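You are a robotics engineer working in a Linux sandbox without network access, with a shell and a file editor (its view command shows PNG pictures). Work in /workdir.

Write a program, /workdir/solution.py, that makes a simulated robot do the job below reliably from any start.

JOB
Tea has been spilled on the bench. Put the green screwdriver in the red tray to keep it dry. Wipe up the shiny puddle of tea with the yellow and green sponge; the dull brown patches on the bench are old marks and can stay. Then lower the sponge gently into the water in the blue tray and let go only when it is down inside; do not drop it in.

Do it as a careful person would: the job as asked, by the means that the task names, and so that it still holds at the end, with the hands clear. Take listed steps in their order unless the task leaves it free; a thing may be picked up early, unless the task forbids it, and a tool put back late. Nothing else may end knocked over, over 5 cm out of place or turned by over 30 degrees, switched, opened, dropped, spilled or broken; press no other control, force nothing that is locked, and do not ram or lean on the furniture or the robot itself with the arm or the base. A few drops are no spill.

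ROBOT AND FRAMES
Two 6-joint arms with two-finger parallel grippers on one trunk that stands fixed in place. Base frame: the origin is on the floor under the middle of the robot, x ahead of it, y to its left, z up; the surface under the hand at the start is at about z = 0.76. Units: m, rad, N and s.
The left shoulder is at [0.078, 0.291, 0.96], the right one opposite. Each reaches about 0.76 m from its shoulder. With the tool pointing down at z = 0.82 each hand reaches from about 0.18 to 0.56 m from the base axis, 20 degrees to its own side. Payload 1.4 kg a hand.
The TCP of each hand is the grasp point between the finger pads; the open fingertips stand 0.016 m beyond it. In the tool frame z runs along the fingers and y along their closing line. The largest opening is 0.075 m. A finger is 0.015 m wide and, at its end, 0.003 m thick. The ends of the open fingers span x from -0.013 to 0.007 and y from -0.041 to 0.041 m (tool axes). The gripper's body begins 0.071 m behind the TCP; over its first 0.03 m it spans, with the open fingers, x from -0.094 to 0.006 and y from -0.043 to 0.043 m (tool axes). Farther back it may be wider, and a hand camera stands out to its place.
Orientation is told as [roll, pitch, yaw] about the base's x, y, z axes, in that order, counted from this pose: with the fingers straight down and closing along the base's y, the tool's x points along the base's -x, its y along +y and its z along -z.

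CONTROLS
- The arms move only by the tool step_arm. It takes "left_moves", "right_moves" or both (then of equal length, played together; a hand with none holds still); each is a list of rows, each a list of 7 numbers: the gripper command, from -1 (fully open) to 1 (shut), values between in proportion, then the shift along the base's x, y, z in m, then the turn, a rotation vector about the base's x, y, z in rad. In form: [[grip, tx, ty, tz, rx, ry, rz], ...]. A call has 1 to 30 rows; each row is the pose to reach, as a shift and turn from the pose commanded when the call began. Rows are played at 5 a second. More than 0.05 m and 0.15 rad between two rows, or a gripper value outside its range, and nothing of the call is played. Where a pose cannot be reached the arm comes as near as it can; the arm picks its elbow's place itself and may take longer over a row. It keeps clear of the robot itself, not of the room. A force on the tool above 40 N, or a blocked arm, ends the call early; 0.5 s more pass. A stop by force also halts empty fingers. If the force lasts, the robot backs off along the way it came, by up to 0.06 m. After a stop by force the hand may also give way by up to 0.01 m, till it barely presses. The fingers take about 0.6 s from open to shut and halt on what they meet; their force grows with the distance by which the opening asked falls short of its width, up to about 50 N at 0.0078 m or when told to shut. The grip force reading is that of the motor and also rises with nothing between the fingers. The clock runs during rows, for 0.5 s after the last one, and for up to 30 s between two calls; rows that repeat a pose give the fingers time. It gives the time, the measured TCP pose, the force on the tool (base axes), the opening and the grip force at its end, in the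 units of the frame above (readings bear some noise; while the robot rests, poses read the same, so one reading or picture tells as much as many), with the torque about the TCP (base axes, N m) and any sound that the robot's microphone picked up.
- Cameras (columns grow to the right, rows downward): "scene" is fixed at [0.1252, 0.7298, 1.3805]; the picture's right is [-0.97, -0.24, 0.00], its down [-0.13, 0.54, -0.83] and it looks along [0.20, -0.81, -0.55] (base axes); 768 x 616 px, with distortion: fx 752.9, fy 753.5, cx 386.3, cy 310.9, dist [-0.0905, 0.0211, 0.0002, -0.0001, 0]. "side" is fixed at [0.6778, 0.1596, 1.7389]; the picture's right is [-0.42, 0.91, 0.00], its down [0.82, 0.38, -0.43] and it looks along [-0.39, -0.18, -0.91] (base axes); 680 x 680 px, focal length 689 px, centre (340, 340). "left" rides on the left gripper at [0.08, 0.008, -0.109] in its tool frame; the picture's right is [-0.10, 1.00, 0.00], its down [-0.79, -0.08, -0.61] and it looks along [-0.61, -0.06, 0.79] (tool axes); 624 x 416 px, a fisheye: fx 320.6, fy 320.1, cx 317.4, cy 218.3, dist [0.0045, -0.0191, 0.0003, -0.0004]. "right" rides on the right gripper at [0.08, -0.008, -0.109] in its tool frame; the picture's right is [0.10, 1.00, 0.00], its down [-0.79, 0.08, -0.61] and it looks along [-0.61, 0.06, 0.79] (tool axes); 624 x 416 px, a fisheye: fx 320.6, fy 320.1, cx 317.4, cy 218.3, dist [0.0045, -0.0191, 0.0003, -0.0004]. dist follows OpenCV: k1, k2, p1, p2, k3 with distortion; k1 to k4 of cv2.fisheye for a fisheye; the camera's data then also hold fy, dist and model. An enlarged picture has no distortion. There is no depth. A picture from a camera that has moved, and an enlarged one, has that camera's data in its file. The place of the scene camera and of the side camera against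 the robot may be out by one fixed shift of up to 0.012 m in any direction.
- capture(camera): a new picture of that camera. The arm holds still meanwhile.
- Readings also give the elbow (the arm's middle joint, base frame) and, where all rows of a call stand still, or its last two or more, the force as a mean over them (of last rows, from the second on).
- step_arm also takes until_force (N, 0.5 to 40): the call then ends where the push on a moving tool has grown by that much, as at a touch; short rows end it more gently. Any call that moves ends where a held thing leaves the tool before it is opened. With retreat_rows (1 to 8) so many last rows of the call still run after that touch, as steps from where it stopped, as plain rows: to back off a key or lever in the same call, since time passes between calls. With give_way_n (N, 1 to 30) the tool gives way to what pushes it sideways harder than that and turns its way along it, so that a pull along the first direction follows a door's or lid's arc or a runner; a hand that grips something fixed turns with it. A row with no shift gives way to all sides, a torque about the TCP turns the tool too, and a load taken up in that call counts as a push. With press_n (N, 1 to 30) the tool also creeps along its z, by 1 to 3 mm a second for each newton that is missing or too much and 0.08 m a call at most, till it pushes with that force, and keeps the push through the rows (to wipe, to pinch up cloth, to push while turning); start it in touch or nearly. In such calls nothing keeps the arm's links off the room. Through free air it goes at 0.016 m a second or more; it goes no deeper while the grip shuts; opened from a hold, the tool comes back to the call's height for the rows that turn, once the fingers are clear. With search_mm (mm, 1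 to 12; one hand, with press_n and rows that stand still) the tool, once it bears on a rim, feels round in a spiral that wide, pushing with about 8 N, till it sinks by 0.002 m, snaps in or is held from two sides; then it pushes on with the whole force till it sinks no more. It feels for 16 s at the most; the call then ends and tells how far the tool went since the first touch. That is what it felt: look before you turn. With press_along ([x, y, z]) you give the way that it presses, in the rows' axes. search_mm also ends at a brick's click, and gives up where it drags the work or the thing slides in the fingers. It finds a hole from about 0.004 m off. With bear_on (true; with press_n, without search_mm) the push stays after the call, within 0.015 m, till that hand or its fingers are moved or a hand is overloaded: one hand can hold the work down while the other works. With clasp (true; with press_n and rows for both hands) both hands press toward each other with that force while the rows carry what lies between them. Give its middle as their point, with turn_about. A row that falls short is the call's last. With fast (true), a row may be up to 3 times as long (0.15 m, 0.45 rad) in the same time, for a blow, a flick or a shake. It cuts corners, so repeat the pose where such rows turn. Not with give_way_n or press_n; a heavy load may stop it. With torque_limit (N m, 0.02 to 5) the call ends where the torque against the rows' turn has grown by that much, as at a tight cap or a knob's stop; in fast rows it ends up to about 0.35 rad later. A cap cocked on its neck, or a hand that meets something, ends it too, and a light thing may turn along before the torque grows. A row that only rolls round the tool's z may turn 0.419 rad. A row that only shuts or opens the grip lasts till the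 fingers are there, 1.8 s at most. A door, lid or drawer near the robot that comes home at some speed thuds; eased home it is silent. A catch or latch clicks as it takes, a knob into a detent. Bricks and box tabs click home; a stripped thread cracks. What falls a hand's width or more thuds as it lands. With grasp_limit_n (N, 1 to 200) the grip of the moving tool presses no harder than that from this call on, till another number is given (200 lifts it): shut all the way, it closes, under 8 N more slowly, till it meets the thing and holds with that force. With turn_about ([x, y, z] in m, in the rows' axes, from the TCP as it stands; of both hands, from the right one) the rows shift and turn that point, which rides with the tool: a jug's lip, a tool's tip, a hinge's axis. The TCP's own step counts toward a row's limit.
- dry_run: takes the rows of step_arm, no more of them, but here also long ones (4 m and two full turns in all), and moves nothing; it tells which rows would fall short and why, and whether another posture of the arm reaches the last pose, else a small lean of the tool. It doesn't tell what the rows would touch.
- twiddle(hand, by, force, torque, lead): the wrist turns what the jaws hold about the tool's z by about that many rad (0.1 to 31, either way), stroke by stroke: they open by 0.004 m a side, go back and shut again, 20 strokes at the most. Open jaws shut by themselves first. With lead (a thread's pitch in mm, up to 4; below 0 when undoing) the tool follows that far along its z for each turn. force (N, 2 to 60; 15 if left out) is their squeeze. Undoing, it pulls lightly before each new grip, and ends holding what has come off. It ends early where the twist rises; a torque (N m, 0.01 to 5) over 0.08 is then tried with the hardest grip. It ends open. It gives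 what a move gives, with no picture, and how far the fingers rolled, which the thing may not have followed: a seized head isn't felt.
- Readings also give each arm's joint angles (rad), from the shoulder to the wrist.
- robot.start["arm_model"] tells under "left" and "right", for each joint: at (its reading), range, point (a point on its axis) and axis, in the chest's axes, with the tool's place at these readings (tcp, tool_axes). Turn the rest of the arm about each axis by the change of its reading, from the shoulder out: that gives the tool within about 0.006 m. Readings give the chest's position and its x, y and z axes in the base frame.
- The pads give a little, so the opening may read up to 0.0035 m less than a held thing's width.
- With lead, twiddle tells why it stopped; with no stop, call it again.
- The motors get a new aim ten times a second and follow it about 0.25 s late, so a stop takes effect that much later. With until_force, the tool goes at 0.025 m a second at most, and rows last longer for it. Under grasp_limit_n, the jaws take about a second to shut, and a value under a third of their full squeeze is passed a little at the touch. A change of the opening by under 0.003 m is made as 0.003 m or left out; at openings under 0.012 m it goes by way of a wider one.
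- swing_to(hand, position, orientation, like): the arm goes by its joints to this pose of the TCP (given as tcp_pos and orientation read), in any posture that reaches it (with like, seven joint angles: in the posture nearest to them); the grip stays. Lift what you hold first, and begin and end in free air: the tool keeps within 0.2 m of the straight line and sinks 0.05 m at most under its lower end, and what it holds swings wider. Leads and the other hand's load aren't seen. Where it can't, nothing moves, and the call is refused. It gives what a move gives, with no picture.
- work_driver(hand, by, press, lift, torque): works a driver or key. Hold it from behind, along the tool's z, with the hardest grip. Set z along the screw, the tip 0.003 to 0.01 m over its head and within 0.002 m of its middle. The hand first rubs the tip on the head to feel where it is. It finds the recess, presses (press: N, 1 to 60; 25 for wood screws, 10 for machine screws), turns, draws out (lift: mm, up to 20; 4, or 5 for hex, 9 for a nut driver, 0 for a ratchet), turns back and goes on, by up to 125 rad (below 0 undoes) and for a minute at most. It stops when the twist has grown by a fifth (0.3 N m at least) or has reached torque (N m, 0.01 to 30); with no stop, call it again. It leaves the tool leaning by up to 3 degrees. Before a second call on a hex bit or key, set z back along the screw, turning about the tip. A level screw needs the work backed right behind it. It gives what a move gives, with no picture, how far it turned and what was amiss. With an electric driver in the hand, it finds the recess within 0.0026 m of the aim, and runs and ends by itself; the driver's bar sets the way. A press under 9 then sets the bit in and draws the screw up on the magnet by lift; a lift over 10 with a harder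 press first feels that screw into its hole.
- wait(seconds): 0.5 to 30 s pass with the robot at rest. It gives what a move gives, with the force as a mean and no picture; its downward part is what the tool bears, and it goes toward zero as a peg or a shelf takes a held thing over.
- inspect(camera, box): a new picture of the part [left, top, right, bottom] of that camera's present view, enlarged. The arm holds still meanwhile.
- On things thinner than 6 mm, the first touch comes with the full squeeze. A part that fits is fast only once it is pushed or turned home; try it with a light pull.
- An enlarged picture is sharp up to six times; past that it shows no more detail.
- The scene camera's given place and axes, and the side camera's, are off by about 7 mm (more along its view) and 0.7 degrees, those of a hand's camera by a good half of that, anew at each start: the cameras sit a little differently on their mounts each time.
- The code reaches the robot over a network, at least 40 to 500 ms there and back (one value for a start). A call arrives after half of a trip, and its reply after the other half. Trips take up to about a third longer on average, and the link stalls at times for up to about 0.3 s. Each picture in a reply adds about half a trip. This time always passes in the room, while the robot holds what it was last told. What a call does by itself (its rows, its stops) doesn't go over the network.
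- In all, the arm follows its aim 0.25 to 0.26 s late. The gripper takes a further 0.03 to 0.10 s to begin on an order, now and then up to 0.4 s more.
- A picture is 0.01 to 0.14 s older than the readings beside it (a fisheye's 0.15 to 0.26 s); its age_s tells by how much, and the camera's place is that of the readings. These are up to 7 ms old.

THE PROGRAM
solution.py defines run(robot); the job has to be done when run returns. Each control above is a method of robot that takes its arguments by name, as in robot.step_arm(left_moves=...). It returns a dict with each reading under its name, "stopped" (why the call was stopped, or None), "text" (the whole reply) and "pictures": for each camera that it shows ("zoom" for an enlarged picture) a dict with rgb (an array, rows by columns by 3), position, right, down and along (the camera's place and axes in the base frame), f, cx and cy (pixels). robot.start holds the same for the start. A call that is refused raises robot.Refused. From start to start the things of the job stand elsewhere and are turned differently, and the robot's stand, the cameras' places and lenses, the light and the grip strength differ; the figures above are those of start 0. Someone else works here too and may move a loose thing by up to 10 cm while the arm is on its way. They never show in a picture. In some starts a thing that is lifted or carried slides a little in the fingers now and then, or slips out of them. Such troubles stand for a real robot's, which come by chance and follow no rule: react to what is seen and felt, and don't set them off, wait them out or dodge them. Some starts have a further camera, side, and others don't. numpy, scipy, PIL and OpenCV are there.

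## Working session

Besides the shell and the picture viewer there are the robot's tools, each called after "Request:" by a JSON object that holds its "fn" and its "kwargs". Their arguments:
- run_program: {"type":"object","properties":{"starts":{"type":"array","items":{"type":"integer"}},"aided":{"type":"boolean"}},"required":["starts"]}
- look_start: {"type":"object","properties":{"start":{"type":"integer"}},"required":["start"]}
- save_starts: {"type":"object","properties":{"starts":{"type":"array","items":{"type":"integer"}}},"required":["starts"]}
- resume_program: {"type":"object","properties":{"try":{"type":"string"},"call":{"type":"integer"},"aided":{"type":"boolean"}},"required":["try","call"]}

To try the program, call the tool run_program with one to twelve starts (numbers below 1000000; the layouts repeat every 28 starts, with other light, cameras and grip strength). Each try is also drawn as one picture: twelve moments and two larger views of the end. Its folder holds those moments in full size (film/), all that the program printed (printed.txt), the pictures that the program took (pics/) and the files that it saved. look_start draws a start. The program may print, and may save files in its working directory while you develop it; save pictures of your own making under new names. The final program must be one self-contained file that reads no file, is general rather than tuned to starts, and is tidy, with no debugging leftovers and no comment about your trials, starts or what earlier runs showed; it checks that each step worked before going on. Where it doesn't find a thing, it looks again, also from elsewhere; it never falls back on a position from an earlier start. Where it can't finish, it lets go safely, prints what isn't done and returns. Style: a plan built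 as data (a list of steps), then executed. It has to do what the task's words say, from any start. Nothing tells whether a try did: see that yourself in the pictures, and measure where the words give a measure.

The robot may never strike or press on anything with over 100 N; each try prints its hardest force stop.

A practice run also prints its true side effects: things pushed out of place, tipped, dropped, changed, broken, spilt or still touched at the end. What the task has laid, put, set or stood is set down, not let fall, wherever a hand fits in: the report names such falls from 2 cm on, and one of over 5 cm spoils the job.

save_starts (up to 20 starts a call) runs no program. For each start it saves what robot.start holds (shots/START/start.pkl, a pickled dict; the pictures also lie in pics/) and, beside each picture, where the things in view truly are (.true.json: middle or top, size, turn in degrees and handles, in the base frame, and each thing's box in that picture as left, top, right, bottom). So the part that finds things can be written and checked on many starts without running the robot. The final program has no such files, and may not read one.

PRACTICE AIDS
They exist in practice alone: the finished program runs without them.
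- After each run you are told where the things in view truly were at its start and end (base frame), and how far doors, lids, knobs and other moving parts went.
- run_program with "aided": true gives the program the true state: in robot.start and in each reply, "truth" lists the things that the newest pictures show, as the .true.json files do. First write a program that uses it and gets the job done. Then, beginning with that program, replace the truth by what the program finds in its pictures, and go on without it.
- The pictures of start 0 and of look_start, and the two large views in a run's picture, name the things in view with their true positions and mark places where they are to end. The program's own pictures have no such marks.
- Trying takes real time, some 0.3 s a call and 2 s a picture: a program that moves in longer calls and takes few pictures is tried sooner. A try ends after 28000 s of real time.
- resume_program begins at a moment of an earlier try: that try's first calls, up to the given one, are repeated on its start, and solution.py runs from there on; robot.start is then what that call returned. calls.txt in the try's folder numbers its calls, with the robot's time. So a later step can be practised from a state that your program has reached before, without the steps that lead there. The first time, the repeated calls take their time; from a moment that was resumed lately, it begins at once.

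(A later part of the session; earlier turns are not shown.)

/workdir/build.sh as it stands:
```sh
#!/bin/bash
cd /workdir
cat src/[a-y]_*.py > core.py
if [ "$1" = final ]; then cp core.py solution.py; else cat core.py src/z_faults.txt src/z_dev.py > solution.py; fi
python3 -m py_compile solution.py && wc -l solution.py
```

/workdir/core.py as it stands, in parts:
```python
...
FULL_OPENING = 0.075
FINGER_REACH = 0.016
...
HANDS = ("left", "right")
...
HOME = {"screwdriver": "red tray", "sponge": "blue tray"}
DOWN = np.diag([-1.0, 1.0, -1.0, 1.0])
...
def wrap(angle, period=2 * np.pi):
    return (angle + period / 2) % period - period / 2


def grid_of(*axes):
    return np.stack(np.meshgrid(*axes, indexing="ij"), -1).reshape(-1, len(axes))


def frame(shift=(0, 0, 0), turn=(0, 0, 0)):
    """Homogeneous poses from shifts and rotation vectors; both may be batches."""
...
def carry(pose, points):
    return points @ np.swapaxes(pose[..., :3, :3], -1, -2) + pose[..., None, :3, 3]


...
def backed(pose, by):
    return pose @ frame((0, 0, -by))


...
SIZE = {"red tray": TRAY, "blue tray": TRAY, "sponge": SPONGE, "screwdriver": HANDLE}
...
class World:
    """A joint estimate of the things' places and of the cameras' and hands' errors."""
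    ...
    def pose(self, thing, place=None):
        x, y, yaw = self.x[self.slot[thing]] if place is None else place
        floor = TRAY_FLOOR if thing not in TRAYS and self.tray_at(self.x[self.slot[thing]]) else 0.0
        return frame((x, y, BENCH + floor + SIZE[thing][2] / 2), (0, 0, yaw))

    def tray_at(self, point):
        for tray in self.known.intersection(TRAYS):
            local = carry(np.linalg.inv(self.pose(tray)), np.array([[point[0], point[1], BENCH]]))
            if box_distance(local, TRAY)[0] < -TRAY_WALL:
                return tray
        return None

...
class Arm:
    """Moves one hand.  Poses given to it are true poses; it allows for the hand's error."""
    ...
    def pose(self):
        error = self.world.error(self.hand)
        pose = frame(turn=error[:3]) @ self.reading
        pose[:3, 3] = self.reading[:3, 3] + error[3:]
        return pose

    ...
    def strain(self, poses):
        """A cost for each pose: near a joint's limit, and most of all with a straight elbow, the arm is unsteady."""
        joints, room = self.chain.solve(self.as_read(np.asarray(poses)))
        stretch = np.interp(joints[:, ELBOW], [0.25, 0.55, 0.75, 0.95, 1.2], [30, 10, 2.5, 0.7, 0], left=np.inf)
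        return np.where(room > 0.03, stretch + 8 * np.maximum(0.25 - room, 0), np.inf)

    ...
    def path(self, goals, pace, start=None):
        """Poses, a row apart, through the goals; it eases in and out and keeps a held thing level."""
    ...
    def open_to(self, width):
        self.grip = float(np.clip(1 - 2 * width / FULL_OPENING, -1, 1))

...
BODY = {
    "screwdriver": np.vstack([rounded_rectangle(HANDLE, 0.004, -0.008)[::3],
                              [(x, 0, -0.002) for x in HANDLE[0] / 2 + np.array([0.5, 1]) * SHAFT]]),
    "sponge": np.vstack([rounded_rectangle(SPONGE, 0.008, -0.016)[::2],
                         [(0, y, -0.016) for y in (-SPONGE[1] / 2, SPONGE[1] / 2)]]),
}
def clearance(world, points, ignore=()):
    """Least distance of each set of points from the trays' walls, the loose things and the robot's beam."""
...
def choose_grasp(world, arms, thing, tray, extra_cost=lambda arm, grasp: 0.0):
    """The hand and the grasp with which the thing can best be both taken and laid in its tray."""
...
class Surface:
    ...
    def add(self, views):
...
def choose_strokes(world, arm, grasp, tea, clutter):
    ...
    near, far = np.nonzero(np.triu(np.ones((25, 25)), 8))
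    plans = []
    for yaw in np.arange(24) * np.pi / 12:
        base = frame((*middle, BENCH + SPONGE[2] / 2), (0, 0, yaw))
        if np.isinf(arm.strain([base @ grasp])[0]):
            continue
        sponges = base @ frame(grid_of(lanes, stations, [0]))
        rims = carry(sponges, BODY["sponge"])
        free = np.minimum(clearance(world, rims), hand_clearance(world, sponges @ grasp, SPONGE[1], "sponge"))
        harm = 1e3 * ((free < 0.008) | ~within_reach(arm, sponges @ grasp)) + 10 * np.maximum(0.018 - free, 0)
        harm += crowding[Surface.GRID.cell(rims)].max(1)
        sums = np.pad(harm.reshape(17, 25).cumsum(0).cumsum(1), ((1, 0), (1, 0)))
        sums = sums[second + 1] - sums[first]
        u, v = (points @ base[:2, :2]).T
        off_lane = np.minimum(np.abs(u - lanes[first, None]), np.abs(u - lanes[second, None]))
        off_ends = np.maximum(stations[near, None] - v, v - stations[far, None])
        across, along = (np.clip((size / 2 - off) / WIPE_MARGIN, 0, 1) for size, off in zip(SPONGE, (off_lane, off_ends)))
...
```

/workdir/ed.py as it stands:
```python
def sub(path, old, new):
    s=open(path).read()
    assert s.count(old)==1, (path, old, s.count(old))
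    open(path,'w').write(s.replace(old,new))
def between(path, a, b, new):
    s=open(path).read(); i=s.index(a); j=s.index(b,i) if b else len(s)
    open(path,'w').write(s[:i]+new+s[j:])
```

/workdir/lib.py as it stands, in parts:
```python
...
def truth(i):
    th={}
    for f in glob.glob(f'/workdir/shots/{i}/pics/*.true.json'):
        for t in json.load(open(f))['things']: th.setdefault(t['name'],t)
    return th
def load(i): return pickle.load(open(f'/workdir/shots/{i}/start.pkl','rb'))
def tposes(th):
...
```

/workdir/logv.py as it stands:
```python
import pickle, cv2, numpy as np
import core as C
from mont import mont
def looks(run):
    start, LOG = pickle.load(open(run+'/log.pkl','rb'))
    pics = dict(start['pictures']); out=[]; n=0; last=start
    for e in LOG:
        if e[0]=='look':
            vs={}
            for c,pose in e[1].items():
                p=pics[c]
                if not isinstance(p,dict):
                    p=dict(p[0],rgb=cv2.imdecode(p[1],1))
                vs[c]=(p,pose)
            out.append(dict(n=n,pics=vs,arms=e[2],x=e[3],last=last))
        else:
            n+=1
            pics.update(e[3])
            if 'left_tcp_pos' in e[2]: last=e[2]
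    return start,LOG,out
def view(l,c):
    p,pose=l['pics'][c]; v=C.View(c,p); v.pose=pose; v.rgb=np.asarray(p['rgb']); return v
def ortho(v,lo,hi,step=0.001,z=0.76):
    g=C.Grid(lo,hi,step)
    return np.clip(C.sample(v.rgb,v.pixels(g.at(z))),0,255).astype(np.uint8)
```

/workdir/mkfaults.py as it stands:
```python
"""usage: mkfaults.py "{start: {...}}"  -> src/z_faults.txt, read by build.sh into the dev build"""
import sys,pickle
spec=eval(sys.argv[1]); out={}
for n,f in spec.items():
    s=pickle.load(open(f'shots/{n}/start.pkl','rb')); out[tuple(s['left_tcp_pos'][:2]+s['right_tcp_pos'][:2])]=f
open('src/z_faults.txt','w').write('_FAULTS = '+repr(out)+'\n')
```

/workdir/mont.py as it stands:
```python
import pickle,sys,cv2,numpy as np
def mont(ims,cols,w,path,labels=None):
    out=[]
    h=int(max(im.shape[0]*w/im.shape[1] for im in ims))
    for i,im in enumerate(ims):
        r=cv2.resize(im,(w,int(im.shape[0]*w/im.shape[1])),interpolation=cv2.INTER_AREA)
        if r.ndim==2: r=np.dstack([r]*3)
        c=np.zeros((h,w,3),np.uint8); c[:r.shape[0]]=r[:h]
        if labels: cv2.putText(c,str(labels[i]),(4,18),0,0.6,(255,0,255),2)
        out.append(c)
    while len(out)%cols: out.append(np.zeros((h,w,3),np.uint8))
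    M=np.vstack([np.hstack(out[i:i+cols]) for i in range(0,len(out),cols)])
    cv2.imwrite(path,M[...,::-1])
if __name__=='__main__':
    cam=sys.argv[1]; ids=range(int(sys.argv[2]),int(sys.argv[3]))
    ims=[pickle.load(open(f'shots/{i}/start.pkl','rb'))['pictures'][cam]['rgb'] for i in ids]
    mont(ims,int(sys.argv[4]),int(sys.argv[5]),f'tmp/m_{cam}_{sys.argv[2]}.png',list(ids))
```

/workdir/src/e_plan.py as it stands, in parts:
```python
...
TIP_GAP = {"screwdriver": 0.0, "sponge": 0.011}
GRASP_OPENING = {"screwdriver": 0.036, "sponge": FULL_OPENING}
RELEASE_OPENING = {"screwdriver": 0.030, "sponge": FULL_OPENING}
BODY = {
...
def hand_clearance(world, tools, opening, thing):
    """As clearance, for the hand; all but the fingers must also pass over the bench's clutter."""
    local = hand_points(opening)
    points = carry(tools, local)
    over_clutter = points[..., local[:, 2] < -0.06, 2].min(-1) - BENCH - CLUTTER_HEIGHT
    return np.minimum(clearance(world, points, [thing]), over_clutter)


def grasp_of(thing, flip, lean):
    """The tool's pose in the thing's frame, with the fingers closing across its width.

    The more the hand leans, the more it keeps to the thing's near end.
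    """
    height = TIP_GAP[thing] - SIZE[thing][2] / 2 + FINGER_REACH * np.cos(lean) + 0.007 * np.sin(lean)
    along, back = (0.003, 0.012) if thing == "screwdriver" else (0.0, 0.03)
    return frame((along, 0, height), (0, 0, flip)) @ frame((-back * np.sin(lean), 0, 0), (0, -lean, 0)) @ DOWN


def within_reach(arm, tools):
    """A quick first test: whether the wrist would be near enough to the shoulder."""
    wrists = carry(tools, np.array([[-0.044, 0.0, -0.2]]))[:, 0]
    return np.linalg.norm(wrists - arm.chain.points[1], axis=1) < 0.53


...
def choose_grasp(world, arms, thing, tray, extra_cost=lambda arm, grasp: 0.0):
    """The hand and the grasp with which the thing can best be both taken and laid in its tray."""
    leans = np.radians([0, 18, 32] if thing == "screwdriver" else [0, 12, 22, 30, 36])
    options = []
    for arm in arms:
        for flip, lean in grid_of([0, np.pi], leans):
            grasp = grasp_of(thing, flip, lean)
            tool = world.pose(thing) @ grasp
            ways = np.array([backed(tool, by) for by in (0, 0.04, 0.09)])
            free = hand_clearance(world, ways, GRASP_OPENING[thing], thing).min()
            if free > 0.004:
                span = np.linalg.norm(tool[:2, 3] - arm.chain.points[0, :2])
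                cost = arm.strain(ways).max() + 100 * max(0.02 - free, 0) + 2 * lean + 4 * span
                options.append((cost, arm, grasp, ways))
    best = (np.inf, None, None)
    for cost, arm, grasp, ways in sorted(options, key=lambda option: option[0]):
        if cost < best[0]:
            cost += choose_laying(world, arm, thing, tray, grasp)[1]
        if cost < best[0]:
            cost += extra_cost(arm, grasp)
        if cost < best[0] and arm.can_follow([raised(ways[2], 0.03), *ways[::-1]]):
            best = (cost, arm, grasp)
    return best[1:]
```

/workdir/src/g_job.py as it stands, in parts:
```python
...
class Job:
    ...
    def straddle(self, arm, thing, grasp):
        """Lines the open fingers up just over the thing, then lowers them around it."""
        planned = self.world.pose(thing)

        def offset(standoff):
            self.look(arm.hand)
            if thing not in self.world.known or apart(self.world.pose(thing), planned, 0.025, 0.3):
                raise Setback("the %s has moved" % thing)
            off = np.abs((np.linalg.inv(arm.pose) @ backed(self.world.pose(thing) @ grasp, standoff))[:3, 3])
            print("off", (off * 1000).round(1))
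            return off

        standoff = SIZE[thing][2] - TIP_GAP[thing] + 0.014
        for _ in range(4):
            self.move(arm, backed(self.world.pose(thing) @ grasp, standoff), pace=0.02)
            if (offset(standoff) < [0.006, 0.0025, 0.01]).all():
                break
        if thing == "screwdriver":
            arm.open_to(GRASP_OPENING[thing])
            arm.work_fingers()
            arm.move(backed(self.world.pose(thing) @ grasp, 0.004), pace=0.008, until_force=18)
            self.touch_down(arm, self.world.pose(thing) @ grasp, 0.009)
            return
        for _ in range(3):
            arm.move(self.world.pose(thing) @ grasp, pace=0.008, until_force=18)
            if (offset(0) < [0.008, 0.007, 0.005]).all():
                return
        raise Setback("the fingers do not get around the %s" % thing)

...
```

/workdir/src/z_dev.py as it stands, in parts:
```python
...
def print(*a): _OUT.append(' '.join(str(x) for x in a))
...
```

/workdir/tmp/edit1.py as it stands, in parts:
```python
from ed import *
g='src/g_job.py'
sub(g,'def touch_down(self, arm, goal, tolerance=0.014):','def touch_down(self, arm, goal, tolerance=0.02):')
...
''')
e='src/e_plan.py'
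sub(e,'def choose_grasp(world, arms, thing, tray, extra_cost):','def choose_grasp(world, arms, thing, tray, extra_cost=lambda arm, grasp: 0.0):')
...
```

```bash
cd /workdir; cat ends.py; ls runs/016_start73/film | tail -4; python3 - <<'EOF'
import pickle,cv2,numpy as np
from mont import mont
ims=[];lab=[]
for r in ('016_start73','016_start74','016_start75'):
    s,L=pickle.load(open(f'runs/{r}/log.pkl','rb')); last={}
    for e in L:
        if e[0]=='capture':
            for c,(meta,png) in e[3].items(): last[c]=cv2.imdecode(png,1)
    for c in ('scene','left'): ims.append(last[c]); lab.append(r[4:]+' '+c)
mont(ims[::2]+ims[1::2],3,520,'tmp/m1.png',lab[::2]+lab[1::2])
EOF
grep -A14 "INJECT drop" runs/016_start73/dev.txt | tail -12 | cut -c1-220
```

```text
import sys,glob; sys.path.insert(0,'/workdir')
from logv import *
ims=[];lab=[]
for r in sorted(sum((glob.glob('runs/'+a) for a in sys.argv[1:]),[])):
    im=cv2.imread(r+'/film.png')[...,::-1]; ims.append(im[600:,70:570]); lab.append(r[9:])
mont(ims,4,390,'tmp/m1.png',lab)
08_128s.png
09_151s.png
10_181s.png
11_203s.png
   #103 t166.2 l x13  p[0.2865, 0.3554, 0.9633] F[-0.1, -0.7, -1.6] w0.075 g0.0  
  look #106 red:slr e9,1,1 | blu:sl e7,2,1 | spo:slr e9,-1,1 | scr:s e8,4,-1 | lE [ 1.2 -3.7  1.5] [0. 3. 8.] | rE [ 5.  -2.6 -2.2] [ 7. -1. -1.]
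Setback: neither hand can take the sponge to the blue tray
  look #109 red:slr e9,1,1 | blu:sl e7,2,1 | spo:slr e9,-1,1 | scr:s e8,3,-1 | lE [ 1.2 -3.7  1.5] [0. 3. 8.] | rE [ 5.  -2.6 -2.2] [ 7. -1. -0.]
Setback: neither hand can take the sponge to the blue tray
  look #112 red:slr e9,1,1 | blu:sl e7,2,1 | spo:slr e9,-1,1 | scr:s e8,3,-1 | lE [ 1.2 -3.7  1.5] [0. 3. 8.] | rE [ 5.  -2.5 -2.2] [ 7. -1. -0.]
Setback: neither hand can take the sponge to the blue tray
  look #115 red:slr e9,1,1 | blu:sl e7,2,1 | spo:slr e9,-1,1 | scr:s e8,3,-1 | lE [ 1.2 -3.7  1.5] [0. 3. 8.] | rE [ 5.  -2.5 -2.2] [ 7. -2. -0.]
Setback: neither hand can take the sponge to the blue tray
  look #118 red:slr e9,1,1 | blu:sl e7,2,1 | spo:slr e9,-1,1 | scr:sr e8,3,-1 | lE [ 1.2 -3.7  1.5] [0. 3. 8.] | rE [ 5.  -2.5 -2.2] [ 7. -2.  0.]
Setback: neither hand can take the sponge to the blue tray
  look #121 red:slr e9,1,1 | blu:sl e7,2,1 | spo:slr e9,-1,1 | scr:sr e7,3,-1 | lE [ 1.2 -3.7  1.5] [0. 4. 8.] | rE [ 5.  -2.5 -2.2] [ 7. -2.  0.]
```

View /workdir/tmp/m1.png

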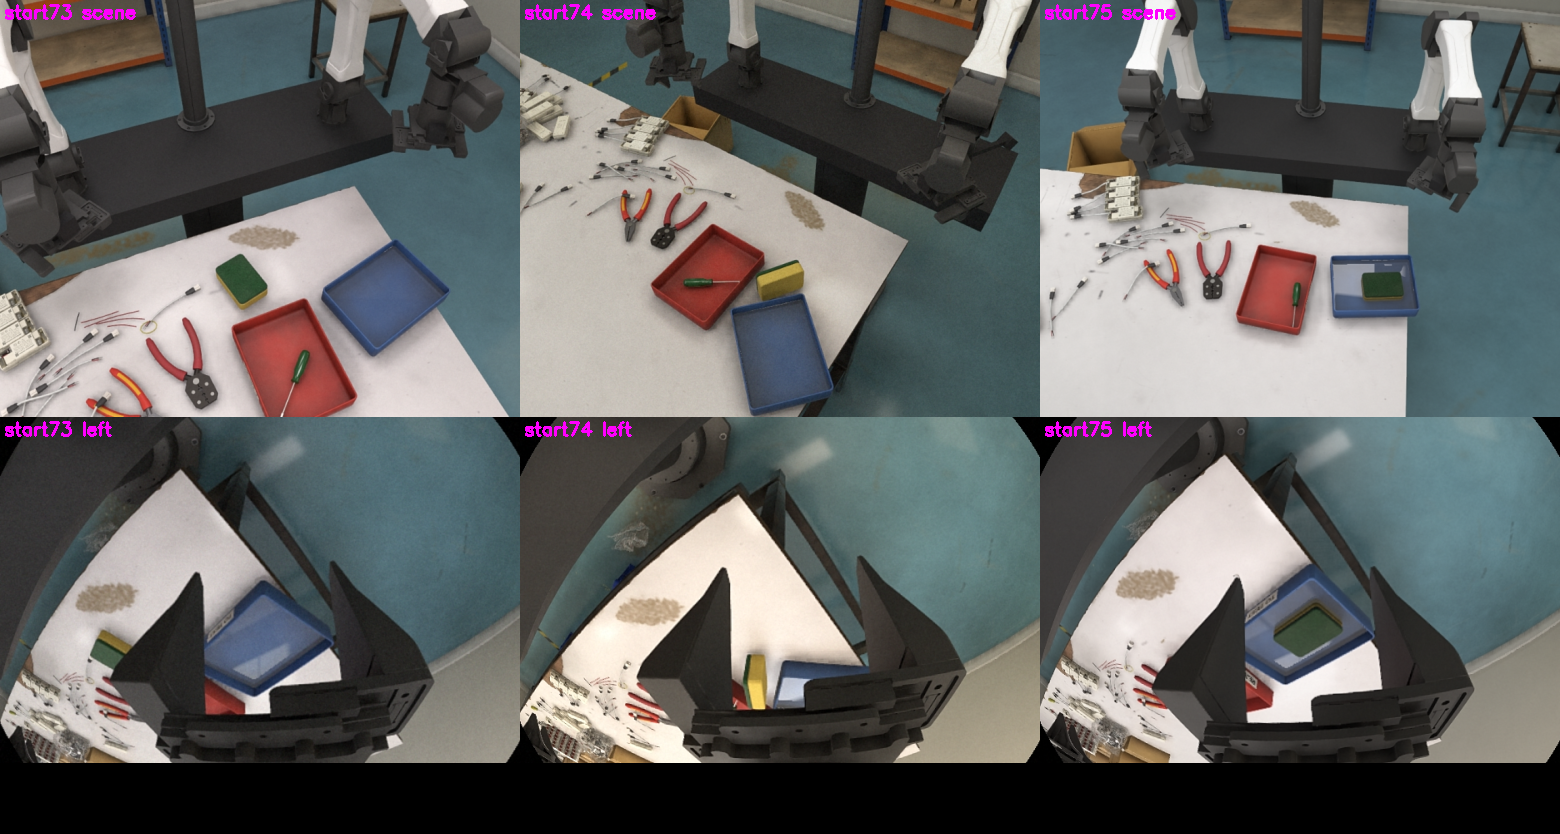

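```bash
cd /workdir; cat > tmp/t_mc.py <<'EOF'
"""grasp feasibility for things that were moved or dropped"""
import sys,time; sys.path.insert(0,'/workdir')
import lib
from core import *
class R:
    Refused=KeyError
    def dry_run(s,**k): return {}
from multiprocessing import Pool
def setup(i):
    s=lib.load(i); r=R(); r.start=s
    w=World(); arms=[Arm(r,h,w) for h in HANDS]; T=lib.tposes(lib.truth(i)); d=T['driver']
    P={'red tray':T['red'],'blue tray':T['blue'],'sponge':T['sponge'],'screwdriver':np.array([d[0]-.0315*np.cos(d[2]),d[1]-.0315*np.sin(d[2]),d[2]])}
    for t in P: w.x[w.slot[t]]=P[t]; w.known.add(t)
    return w,arms,P
def one(a):
    i,t,mode=a; rng=np.random.default_rng(i); w,arms,P=setup(i%28)
    for _ in range(5000):
        if mode=='moved': an=rng.uniform(0,7); p=P[t]+np.r_[rng.uniform(0.03,0.1)*np.array([np.cos(an),np.sin(an)]),rng.uniform(-.3,.3)]
        elif mode=='path': p=P[t]+rng.uniform(0,1)*(P[HOME[t]]-P[t])+np.r_[rng.normal(0,0.03,2),0]; p[2]=rng.uniform(0,7)
        else: p=P[HOME[t]]+np.r_[rng.uniform(-.08,.08,2),0]; p[2]=rng.uniform(0,7)
        w.x[w.slot[t]]=p; body=carry(w.pose(t),BODY[t]); c=clearance(w,body[None],[t])[0]
        ins=[w.tray_at(b) for b in body]
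        if mode=='tray' and all(x==HOME[t] for x in ins) and c>0.002: break
        if mode!='tray' and not any(ins) and c>(0.015 if mode=='moved' else 0.004) and p[0]>0.22: break
    arm,g=choose_grasp(w,arms,t,HOME[t])
    return arm is not None,(i%28,p[:2].round(3).tolist(),int(np.degrees(wrap(p[2]))),int(clearance(w,carry(w.pose(t),BODY[t][:7 if t=='screwdriver' else 20])[None],[t])[0]*1000))
if __name__=='__main__':
    cv2.setNumThreads(0)
    with Pool(2) as pool:
        for t in HOME:
            for mode in sys.argv[1:]:
                r=pool.map(one,[(i,t,mode) for i in range(56)])
                print(t,mode,sum(x[0] for x in r),'/',len(r),[x[1] for x in r if not x[0]][:7],flush=True)
EOF
sed -i 's/free = np.minimum(clearance(world, rims), hand_clearance(world, sponges @ grasp, SPONGE\[1\], "sponge"))/free = np.minimum(clearance(world, rims, ["sponge"]), hand_clearance(world, sponges @ grasp, SPONGE[1], "sponge"))/' src/f_tea.py; ./build.sh; time python3 tmp/t_mc.py moved path tray
```

```text
1417 solution.py
screwdriver moved 56 / 56 []
screwdriver path 53 / 56 [(12, [0.42, -0.08], 135, 11), (23, [0.572, -0.014], -66, 9), (24, [0.47, -0.124], 2, 19)]
screwdriver tray 31 / 56 [(0, [0.654, 0.017], -141, 5), (2, [0.543, -0.02], -33, 4), (3, [0.619, 0.041], 171, 5), (4, [0.64, -0.011], -159, 50), (9, [0.63, -0.012], 26, 47), (10, [0.593, -0.038], 113, 10), (13, [0.627, -0.026], 26, 33)]
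sponge moved 56 / 56 []
sponge path 56 / 56 []
sponge tray 44 / 56 [(2, [0.763, 0.239], 60, 6), (6, [0.571, 0.141], -6, 3), (9, [0.696, 0.19], 26, 10), (21, [0.593, 0.254], 76, 6), (2, [0.721, 0.215], 177, 20), (4, [0.657, 0.192], 61, 7), (9, [0.727, 0.176], 38, 5)]
real	1m34.377s
user	2m43.866s
sys	0m1.616s
```

```bash
cd /workdir; cat > tmp/edit3.py <<'EOF'
from ed import *
e='src/e_plan.py'; g='src/g_job.py'
sub(e,'''GRASP_OPENING = {"screwdriver": 0.036, "sponge": FULL_OPENING}
''','''OPENINGS = {"screwdriver": (0.036, 0.027), "sponge": (FULL_OPENING,)}
LEANS = {"screwdriver": (0, 18, 32, 42), "sponge": (0, 12, 22, 30, 36)}
ROLLS = {"screwdriver": (0, -12, 12), "sponge": (0,)}
''')
between(e,'def grasp_of(','def within_reach','''def widest_opening(world, tool, thing, openings):
    """The first of the openings with which the fingers keep well clear of their surroundings, or else the last."""
    return next((w for w in openings if hand_clearance(world, tool[None], w, thing)[0] > 0.008), openings[-1])


def grasp_of(thing, flip, lean, roll):
    """The tool's pose in the thing's frame, with the fingers closing across its width.

    The more the hand leans, the more it keeps to the thing's near end.
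    """
    height = TIP_GAP[thing] - SIZE[thing][2] / 2 + FINGER_REACH * np.cos(lean) + 0.007 * np.sin(lean)
    along, back = (0.003, 0.012) if thing == "screwdriver" else (0.0, 0.03)
    upright = frame(turn=(roll, 0, 0)) @ frame((along, 0, height + 0.016 * abs(roll)), (0, 0, flip))
    return upright @ frame((-back * np.sin(lean), 0, 0), (0, -lean, 0)) @ DOWN


''')
sub(e,'''    leans = np.radians([0, 18, 32] if thing == "screwdriver" else [0, 12, 22, 30, 36])
''','')
sub(e,'''        for flip, lean in grid_of([0, np.pi], leans):
            grasp = grasp_of(thing, flip, lean)
''','''        for flip, lean, roll in np.radians(grid_of([0, 180], LEANS[thing], ROLLS[thing])):
            grasp = grasp_of(thing, flip, lean, roll)
''')
sub(e,'hand_clearance(world, ways, GRASP_OPENING[thing], thing).min()','hand_clearance(world, ways, OPENINGS[thing][-1], thing).min()')
sub(e,'''                cost = arm.strain(ways).max() + 100 * max(0.02 - free, 0) + 2 * lean + 4 * span
''','''                tilt = np.interp(lean, [0, 0.63, 0.73], [0, 1.3, 6]) + 25 * abs(roll)
                cost = arm.strain(ways).max() + 100 * max(0.02 - free, 0) + tilt + 4 * span
''')
sub(g,'''        standoff = SIZE[thing][2] - TIP_GAP[thing] + 0.014
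        for _ in range(4):
''','''        standoff = SIZE[thing][2] - TIP_GAP[thing] + 0.014
        arm.open_to(widest_opening(self.world, backed(planned @ grasp, standoff), thing, (FULL_OPENING, *OPENINGS[thing])))
        for _ in range(4):
''')
sub(g,'arm.open_to(GRASP_OPENING[thing])','arm.open_to(widest_opening(self.world, planned @ grasp, thing, OPENINGS[thing]))')
EOF
PYTHONPATH=. python3 tmp/edit3.py; python3 mkfaults.py "{}"; ./build.sh; python3 tmp/t_mc.py tray path;  python3 tmp/t_plan3.py | cut -c1-75
```

```text
1426 solution.py
screwdriver tray 49 / 56 [(0, [0.654, 0.017], -141, 5), (3, [0.619, 0.041], 171, 5), (25, [0.532, 0.075], 7, 12), (1, [0.579, -0.12], 8, 2), (9, [0.672, -0.039], -179, 30), (10, [0.644, -0.011], 175, 9), (23, [0.75, 0.012], 102, 7)]
screwdriver path 54 / 56 [(14, [0.536, -0.143], -15, 4), (23, [0.572, -0.014], -66, 9)]
sponge tray 44 / 56 [(2, [0.763, 0.239], 60, 6), (6, [0.571, 0.141], -6, 3), (9, [0.696, 0.19], 26, 10), (21, [0.593, 0.254], 76, 6), (2, [0.721, 0.215], 177, 20), (4, [0.657, 0.192], 61, 7), (9, [0.727, 0.176], 38, 5)]
sponge path 56 / 56 []
 0 | r lean 32 eg 2.73 tilt   6, 12 e 1.07 0.92 in 30 free 24 c  2.5  1s | 
 1 | r lean 32 eg 2.53 tilt  -0,  0 e 1.11 0.95 in 33 free 27 c  0.7  1s | 
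 2 | r lean 18 eg 2.09 tilt   0,-24 e 1.03 0.86 in 33 free 28 c  2.3  1s | 
 3 | r lean 32 eg 2.53 tilt  -0,-24 e 1.19 1.07 in 21 free 27 c  2.0  1s | 
 4 | r lean 32 eg 2.45 tilt   6, 12 e 1.10 0.96 in 23 free 20 c  2.8  1s | 
 5 | l lean 18 eg 1.67 tilt  -0,-12 e 1.32 1.16 in 33 free 31 c  0.3  1s | 
 6 | r lean  0 eg 2.39 tilt   0,-24 e 1.11 0.96 in 17 free 15 c  3.1  1s | 
 7 | l lean 18 eg 1.85 tilt  -0,-12 e 1.32 1.16 in 33 free 31 c  0.3  1s | 
 8 | r lean 32 eg 2.83 tilt   0,  0 e 1.34 1.20 in 30 free 33 c -0.1  1s | 
 9 | r lean 32 eg 2.40 tilt   6, 12 e 1.10 0.96 in 23 free 20 c  2.8  1s | 
10 | r lean 18 eg 2.53 tilt   0, 24 e 1.07 0.90 in 33 free 28 c  2.0  1s | 
11 | r lean  0 eg 2.40 tilt  -0, 24 e 1.32 1.19 in 18 free 16 c  2.3  1s | 
12 | r lean  0 eg 2.59 tilt   0,-24 e 1.32 1.20 in 17 free 17 c  2.3  2s | 
13 | r lean 32 eg 2.35 tilt   6, 12 e 1.10 0.96 in 23 free 20 c  2.8  1s | 
14 | r lean 18 eg 2.53 tilt  -0, 24 e 1.04 0.87 in 33 free 28 c  2.3  1s | 
15 | r lean  0 eg 2.29 tilt  -0, 24 e 1.17 1.03 in 18 free 16 c  2.7  1s | 
16 | r lean  0 eg 2.08 tilt  -0, 24 e 1.20 1.07 in 22 free 12 c  3.3  1s | 
17 | l lean 32 eg 1.59 tilt   0,  0 e 1.33 1.20 in 33 free 27 c -0.0  2s | 
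18 | r lean  0 eg 2.34 tilt   0,-24 e 1.11 0.96 in 17 free 15 c  3.1  1s | 
19 | r lean  0 eg 2.47 tilt   0, 12 e 1.16 0.99 in 25 free 23 c  1.5  1s | 
20 | r lean 32 eg 2.57 tilt   0,  0 e 1.11 0.95 in 33 free 27 c  0.7  1s | 
21 | r lean  0 eg 2.58 tilt   0,-24 e 1.23 1.10 in 17 free 15 c  2.7  0s | 
22 | r lean 32 eg 2.66 tilt  -0,-24 e 1.16 1.03 in 21 free 27 c  2.1  1s | 
23 | l lean 32 eg 1.35 tilt  -0, 36 e 1.05 0.95 in 16 free  8 c  4.7  1s | 
24 | r lean 18 eg 2.51 tilt   0, 24 e 1.26 1.12 in 33 free 28 c  1.1  1s | 
25 | r lean 18 eg 2.45 tilt  -0,-24 e 1.09 0.93 in 17 free 12 c  3.7  1s | 
26 | r lean 18 eg 2.59 tilt   0, 24 e 1.24 1.10 in 33 free 28 c  1.1  1s | 
27 | r lean 18 eg 2.31 tilt   0, 24 e 1.07 0.90 in 33 free 28 c  2.0  2s | 
```

```bash
cd /workdir; python3 - <<'EOF'
from ed import *
sub('src/e_plan.py','tilt = np.interp(lean, [0, 0.63, 0.73], [0, 1.3, 6]) + 25 * abs(roll)','tilt = 2 * lean + 45 * max(lean - 0.63, 0) + 25 * abs(roll)')
EOF
./build.sh
```

```text
1426 solution.py
```

Request:
{"fn": "run_program", "kwargs": {"starts": [1000,2003,5017,10021,50044,99991,123456,250007,400013,500002,654321,777777], "aided": true}}

```text
start 1000: the program ran to its end; ended at 170 s after 126 calls; force stops 0; side effects: none; picture: runs/017_start1000/film.png
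truly, at the start (base frame, m): terminal screwdriver middle [0.29, -0.332, 0.768], turned 61.0 degrees; tray reject top [0.625, -0.079, 0.763], turned 2.0 degrees; sponge middle [0.361, 0.166, 0.776]; TO TEST tray middle [0.639, 0.164, 0.78], turned -95.0 degrees; lead plug middle [0.378, -0.181, 0.764], turned to 0.0 degrees (shut 0.0, open 75.0); lead cable middle [0.391, -0.232, 0.763], turned to -0.0 degrees (shut 0.0, open 75.0); output lead middle [0.408, -0.267, 0.763], turned -141.0 degrees; rubber band middle [0.421, -0.279, 0.761], turned -90.0 degrees; crimping pliers middle [0.517, -0.22, 0.766], turned 12.0 degrees; wire offcut middle [0.391, -0.326, 0.761], turned -90.0 degrees; wire offcut middle [0.402, -0.326, 0.761], turned -90.0 degrees; wire offcut middle [0.379, -0.341, 0.761], turned -90.0 degrees; crimping pliers handle middle [0.521, -0.248, 0.766], turned to 0.0 degrees (shut 0.0, open 32.0); wire offcut middle [0.367, -0.362, 0.761], turned -90.0 degrees; lead plug middle [0.415, -0.35, 0.764], turned to -0.1 degrees (shut 0.0, open 75.0); lead plug middle [0.401, -0.387, 0.764], turned to -0.1 degrees (shut 0.0, open 75.0)
truly, at the end (base frame, m): terminal screwdriver middle [0.638, -0.064, 0.772], turned 3.0 degrees; tray reject top [0.623, -0.083, 0.763], turned 3.0 degrees; sponge middle [0.646, 0.181, 0.78]; TO TEST tray middle [0.639, 0.164, 0.78], turned -95.0 degrees; wire offcut middle [0.367, -0.362, 0.761], turned -90.0 degrees; wire offcut middle [0.379, -0.341, 0.761], turned -90.0 degrees; wire offcut middle [0.391, -0.326, 0.761], turned -90.0 degrees; wire offcut middle [0.402, -0.326, 0.761], turned -90.0 degrees; wire offcut middle [0.36, -0.405, 0.761], turned -90.0 degrees; output lead middle [0.408, -0.267, 0.763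], turned -141.0 degrees; lead plug middle [0.415, -0.35, 0.764], turned to -0.1 degrees (shut 0.0, open 75.0); lead plug middle [0.401, -0.387, 0.764], turned to -0.1 degrees (shut 0.0, open 75.0); lead cable middle [0.391, -0.232, 0.763], turned to -0.0 degrees (shut 0.0, open 75.0); rubber band middle [0.421, -0.279, 0.761], turned -90.0 degrees; lead plug middle [0.378, -0.181, 0.764], turned to 0.0 degrees (shut 0.0, open 75.0); lead cable middle [0.428, -0.402, 0.763], turned to -0.1 degrees (shut 0.0, open 75.0)
truly, parts that move: lead plug turns from 0 (shut) to 75 (open) degrees: 0 at the start, 0 to 0 on the way, 0 at the end; lead cable turns from 0 (shut) to 75 (open) degrees: -0 at the start, -0 to -0 on the way, -0 at the end; crimping pliers handle turns from 0 (shut) to 32 (open) degrees: 0 at the start, 0 to 0 on the way, 0 at the end; lead plug turns from 0 (shut) to 75 (open) degrees: -0.1 at the start, -0.1 to -0.1 on the way, -0.1 at the end; lead plug turns from 0 (shut) to 75 (open) degrees: -0.1 at the start, -0.1 to -0.1 on the way, -0.1 at the end; lead cable turns from 0 (shut) to 75 (open) degrees: -0 at the start, -0 to -0 on the way, -0 at the end; lead cable turns from 0 (shut) to 75 (open) degrees: -0.1 at the start, -0.1 to -0.1 on the way, -0.1 at the end; lead plug turns from 0 (shut) to 75 (open) degrees: -0.1 at the start, -0.1 to 0 on the way, 0 at the end
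tea left cm2 0.0 t [169.2]

start 2003: the program ran to its end; ended at 166 s after 127 calls; force stops 0; side effects: none; picture: runs/017_start2003/film.png
truly, at the start (base frame, m): terminal screwdriver middle [0.254, -0.217, 0.768], turned -151.0 degrees; tray reject top [0.558, -0.001, 0.763], turned 3.0 degrees; sponge middle [0.342, 0.237, 0.776]; TO TEST tray middle [0.543, 0.224, 0.78], turned -91.0 degrees; lead plug middle [0.328, -0.131, 0.764], turned to 0.0 degrees (shut 0.0, open 75.0); lead cable middle [0.341, -0.182, 0.763], turned to -0.0 degrees (shut 0.0, open 75.0); output lead middle [0.358, -0.217, 0.763], turned -141.0 degrees; rubber band middle [0.371, -0.229, 0.761], turned -90.0 degrees; crimping pliers middle [0.467, -0.17, 0.766], turned 12.0 degrees; wire offcut middle [0.34, -0.277, 0.761], turned -90.0 degrees; wire offcut middle [0.352, -0.276, 0.761], turned -90.0 degrees; wire offcut middle [0.329, -0.291, 0.761], turned -90.0 degrees; crimping pliers handle middle [0.471, -0.198, 0.766], turned to 0.0 degrees (shut 0.0, open 32.0); lead plug middle [0.365, -0.301, 0.764], turned to -0.1 degrees (shut 0.0, open 75.0); wire offcut middle [0.317, -0.312, 0.761], turned -90.0 degrees; lead plug middle [0.351, -0.337, 0.764], turned to -0.1 degrees (shut 0.0, open 75.0)
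truly, at the end (base frame, m): terminal screwdriver middle [0.587, -0.005, 0.772], turned -42.0 degrees; tray reject top [0.558, -0.003, 0.763], turned 4.0 degrees; sponge middle [0.55, 0.225, 0.78]; TO TEST tray middle [0.543, 0.224, 0.78], turned -91.0 degrees; wire offcut middle [0.31, -0.356, 0.761], turned -90.0 degrees; wire offcut middle [0.317, -0.312, 0.761], turned -90.0 degrees; lead plug middle [0.351, -0.337, 0.764], turned to -0.1 degrees (shut 0.0, open 75.0); wire offcut middle [0.329, -0.291, 0.761], turned -90.0 degrees; lead plug middle [0.365, -0.301, 0.764], turned to -0.1 degrees (shut 0.0, open 75.0); wire offcut middle [0.34, -0.277, 0.761], turned -90.0 degrees; wire offcut middle [0.352, -0.276, 0.761], turned -90.0 degrees; lead cable middle [0.378, -0.352, 0.763], turned to -0.1 degrees (shut 0.0, open 75.0); lead cable middle [0.373, -0.385, 0.763], turned to -0.1 degrees (shut 0.0, open 75.0); output lead middle [0.399, -0.347, 0.762], turned -10.0 degrees; output lead middle [0.391, -0.389, 0.762], turned -153.0 degrees; lead plug middle [0.375, -0.42, 0.764], turned to -0.0 degrees (shut 0.0, open 75.0)
truly, parts that move: lead plug turns from 0 (shut) to 75 (open) degrees: 0 at the start, 0 to 0 on the way, 0 at the end; lead cable turns from 0 (shut) to 75 (open) degrees: -0 at the start, -0 to -0 on the way, -0 at the end; crimping pliers handle turns from 0 (shut) to 32 (open) degrees: 0 at the start, 0 to 0 on the way, 0 at the end; lead plug turns from 0 (shut) to 75 (open) degrees: -0.1 at the start, -0.1 to -0.1 on the way, -0.1 at the end; lead plug turns from 0 (shut) to 75 (open) degrees: -0.1 at the start, -0.1 to -0.1 on the way, -0.1 at the end; lead cable turns from 0 (shut) to 75 (open) degrees: -0.1 at the start, -0.1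 to -0.1 on the way, -0.1 at the end; lead cable turns from 0 (shut) to 75 (open) degrees: -0.1 at the start, -0.1 to -0.1 on the way, -0.1 at the end; lead plug turns from 0 (shut) to 75 (open) degrees: -0 at the start, -0 to -0 on the way, -0 at the end
tea left cm2 0.0 t [166.0]

start 5017: the program ran to its end; ended at 220 s after 126 calls; force stops 0; side effects: none; picture: runs/017_start5017/film.png
truly, at the start (base frame, m): terminal screwdriver middle [0.257, -0.089, 0.768], turned -122.0 degrees; tray reject top [0.54, 0.04, 0.763], turned 0.0 degrees; sponge middle [0.32, 0.165, 0.776]; TO TEST tray middle [0.549, 0.259, 0.78], turned 98.0 degrees; lead plug middle [0.328, -0.081, 0.764], turned to 0.0 degrees (shut 0.0, open 75.0); lead cable middle [0.341, -0.132, 0.763], turned to -0.0 degrees (shut 0.0, open 75.0); output lead middle [0.358, -0.167, 0.763], turned -141.0 degrees; rubber band middle [0.371, -0.179, 0.761], turned -90.0 degrees; crimping pliers middle [0.467, -0.12, 0.766], turned 12.0 degrees; wire offcut middle [0.34, -0.227, 0.761], turned -90.0 degrees; wire offcut middle [0.352, -0.226, 0.761], turned -90.0 degrees; wire offcut middle [0.329, -0.241, 0.761], turned -90.0 degrees; crimping pliers handle middle [0.471, -0.148, 0.766], turned to 0.0 degrees (shut 0.0, open 32.0); wire offcut middle [0.317, -0.262, 0.761], turned -90.0 degrees; lead plug middle [0.365, -0.251, 0.764], turned to -0.1 degrees (shut 0.0, open 75.0); REJECT tray middle [0.54, 0.04, 0.78], turned 0.0 degrees
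truly, at the end (base frame, m): terminal screwdriver middle [0.558, 0.043, 0.772], turned 1.0 degrees; tray reject top [0.539, 0.046, 0.763], turned 0.0 degrees; sponge middle [0.556, 0.267, 0.78]; TO TEST tray middle [0.549, 0.259, 0.78], turned 98.0 degrees; wire offcut middle [0.31, -0.306, 0.761], turned -90.0 degrees; wired led driver middle [0.336, -0.406, 0.77], turned 16.0 degrees; lead plug middle [0.351, -0.287, 0.764], turned to -0.1 degrees (shut 0.0, open 75.0); terminal release button middle [0.335, -0.431, 0.779], slid to -0.0 (shut 0.0, open 0.002); wired led driver middle [0.305, -0.427, 0.77], turned 16.0 degrees; wire offcut middle [0.317, -0.262, 0.761], turned -90.0 degrees; lead cable middle [0.373, -0.335, 0.763], turned to -0.1 degrees (shut 0.0, open 75.0); lead plug middle [0.375, -0.37, 0.764], turned to -0.0 degrees (shut 0.0, open 75.0); terminal release button middle [0.304, -0.452, 0.779], slid to -0.0 (shut 0.0, open 0.002); lead cable middle [0.378, -0.302, 0.763], turned to -0.1 degrees (shut 0.0, open 75.0); wired led driver middle [0.269, -0.438, 0.77], turned 16.0 degrees; output lead middle [0.391, -0.339, 0.762], turned -153.0 degrees
truly, parts that move: lead plug turns from 0 (shut) to 75 (open) degrees: 0 at the start, 0 to 0 on the way, 0 at the end; lead cable turns from 0 (shut) to 75 (open) degrees: -0 at the start, -0.1 to -0 on the way, -0 at the end; crimping pliers handle turns from 0 (shut) to 32 (open) degrees: 0 at the start, 0 to 0 on the way, 0 at the end; lead plug turns from 0 (shut) to 75 (open) degrees: -0.1 at the start, -0.1 to -0.1 on the way, -0.1 at the end; lead plug turns from 0 (shut) to 75 (open) degrees: -0.1 at the start, -0.1 to -0.1 on the way, -0.1 at the end; terminal release button slides from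 0 (shut) to 2 (open) mm: -0 at the start, -0 to -0 on the way, -0 at the end; lead cable turns from 0 (shut) to 75 (open) degrees: -0.1 at the start, -0.1 to -0.1 on the way, -0.1 at the end; lead plug turns from 0 (shut) to 75 (open) degrees: -0 at the start, -0 to -0 on the way, -0 at the end
tea left cm2 0.0 t [217.2]

start 10021: the program ran to its end; ended at 181 s after 123 calls; force stops 0; side effects: none; picture: runs/017_start10021/film.png
truly, at the start (base frame, m): terminal screwdriver middle [0.298, -0.223, 0.768], turned 161.0 degrees; tray reject top [0.576, 0.032, 0.763], turned -172.0 degrees; sponge middle [0.35, 0.279, 0.776]; TO TEST tray middle [0.524, 0.261, 0.78], turned -72.0 degrees; lead plug middle [0.378, -0.081, 0.764], turned to 0.0 degrees (shut 0.0, open 75.0); lead cable middle [0.391, -0.132, 0.763], turned to -0.0 degrees (shut 0.0, open 75.0); output lead middle [0.408, -0.167, 0.763], turned -141.0 degrees; rubber band middle [0.421, -0.179, 0.761], turned -90.0 degrees; wire offcut middle [0.39, -0.227, 0.761], turned -90.0 degrees; wire offcut middle [0.402, -0.226, 0.761], turned -90.0 degrees; wire offcut middle [0.379, -0.241, 0.761], turned -90.0 degrees; wire offcut middle [0.367, -0.262, 0.761], turned -90.0 degrees; lead plug middle [0.415, -0.251, 0.764], turned to -0.1 degrees (shut 0.0, open 75.0); crimping pliers middle [0.517, -0.12, 0.766], turned 12.0 degrees; lead plug middle [0.401, -0.287, 0.764], turned to -0.1 degrees (shut 0.0, open 75.0); wire offcut middle [0.36, -0.306, 0.761], turned -90.0 degrees
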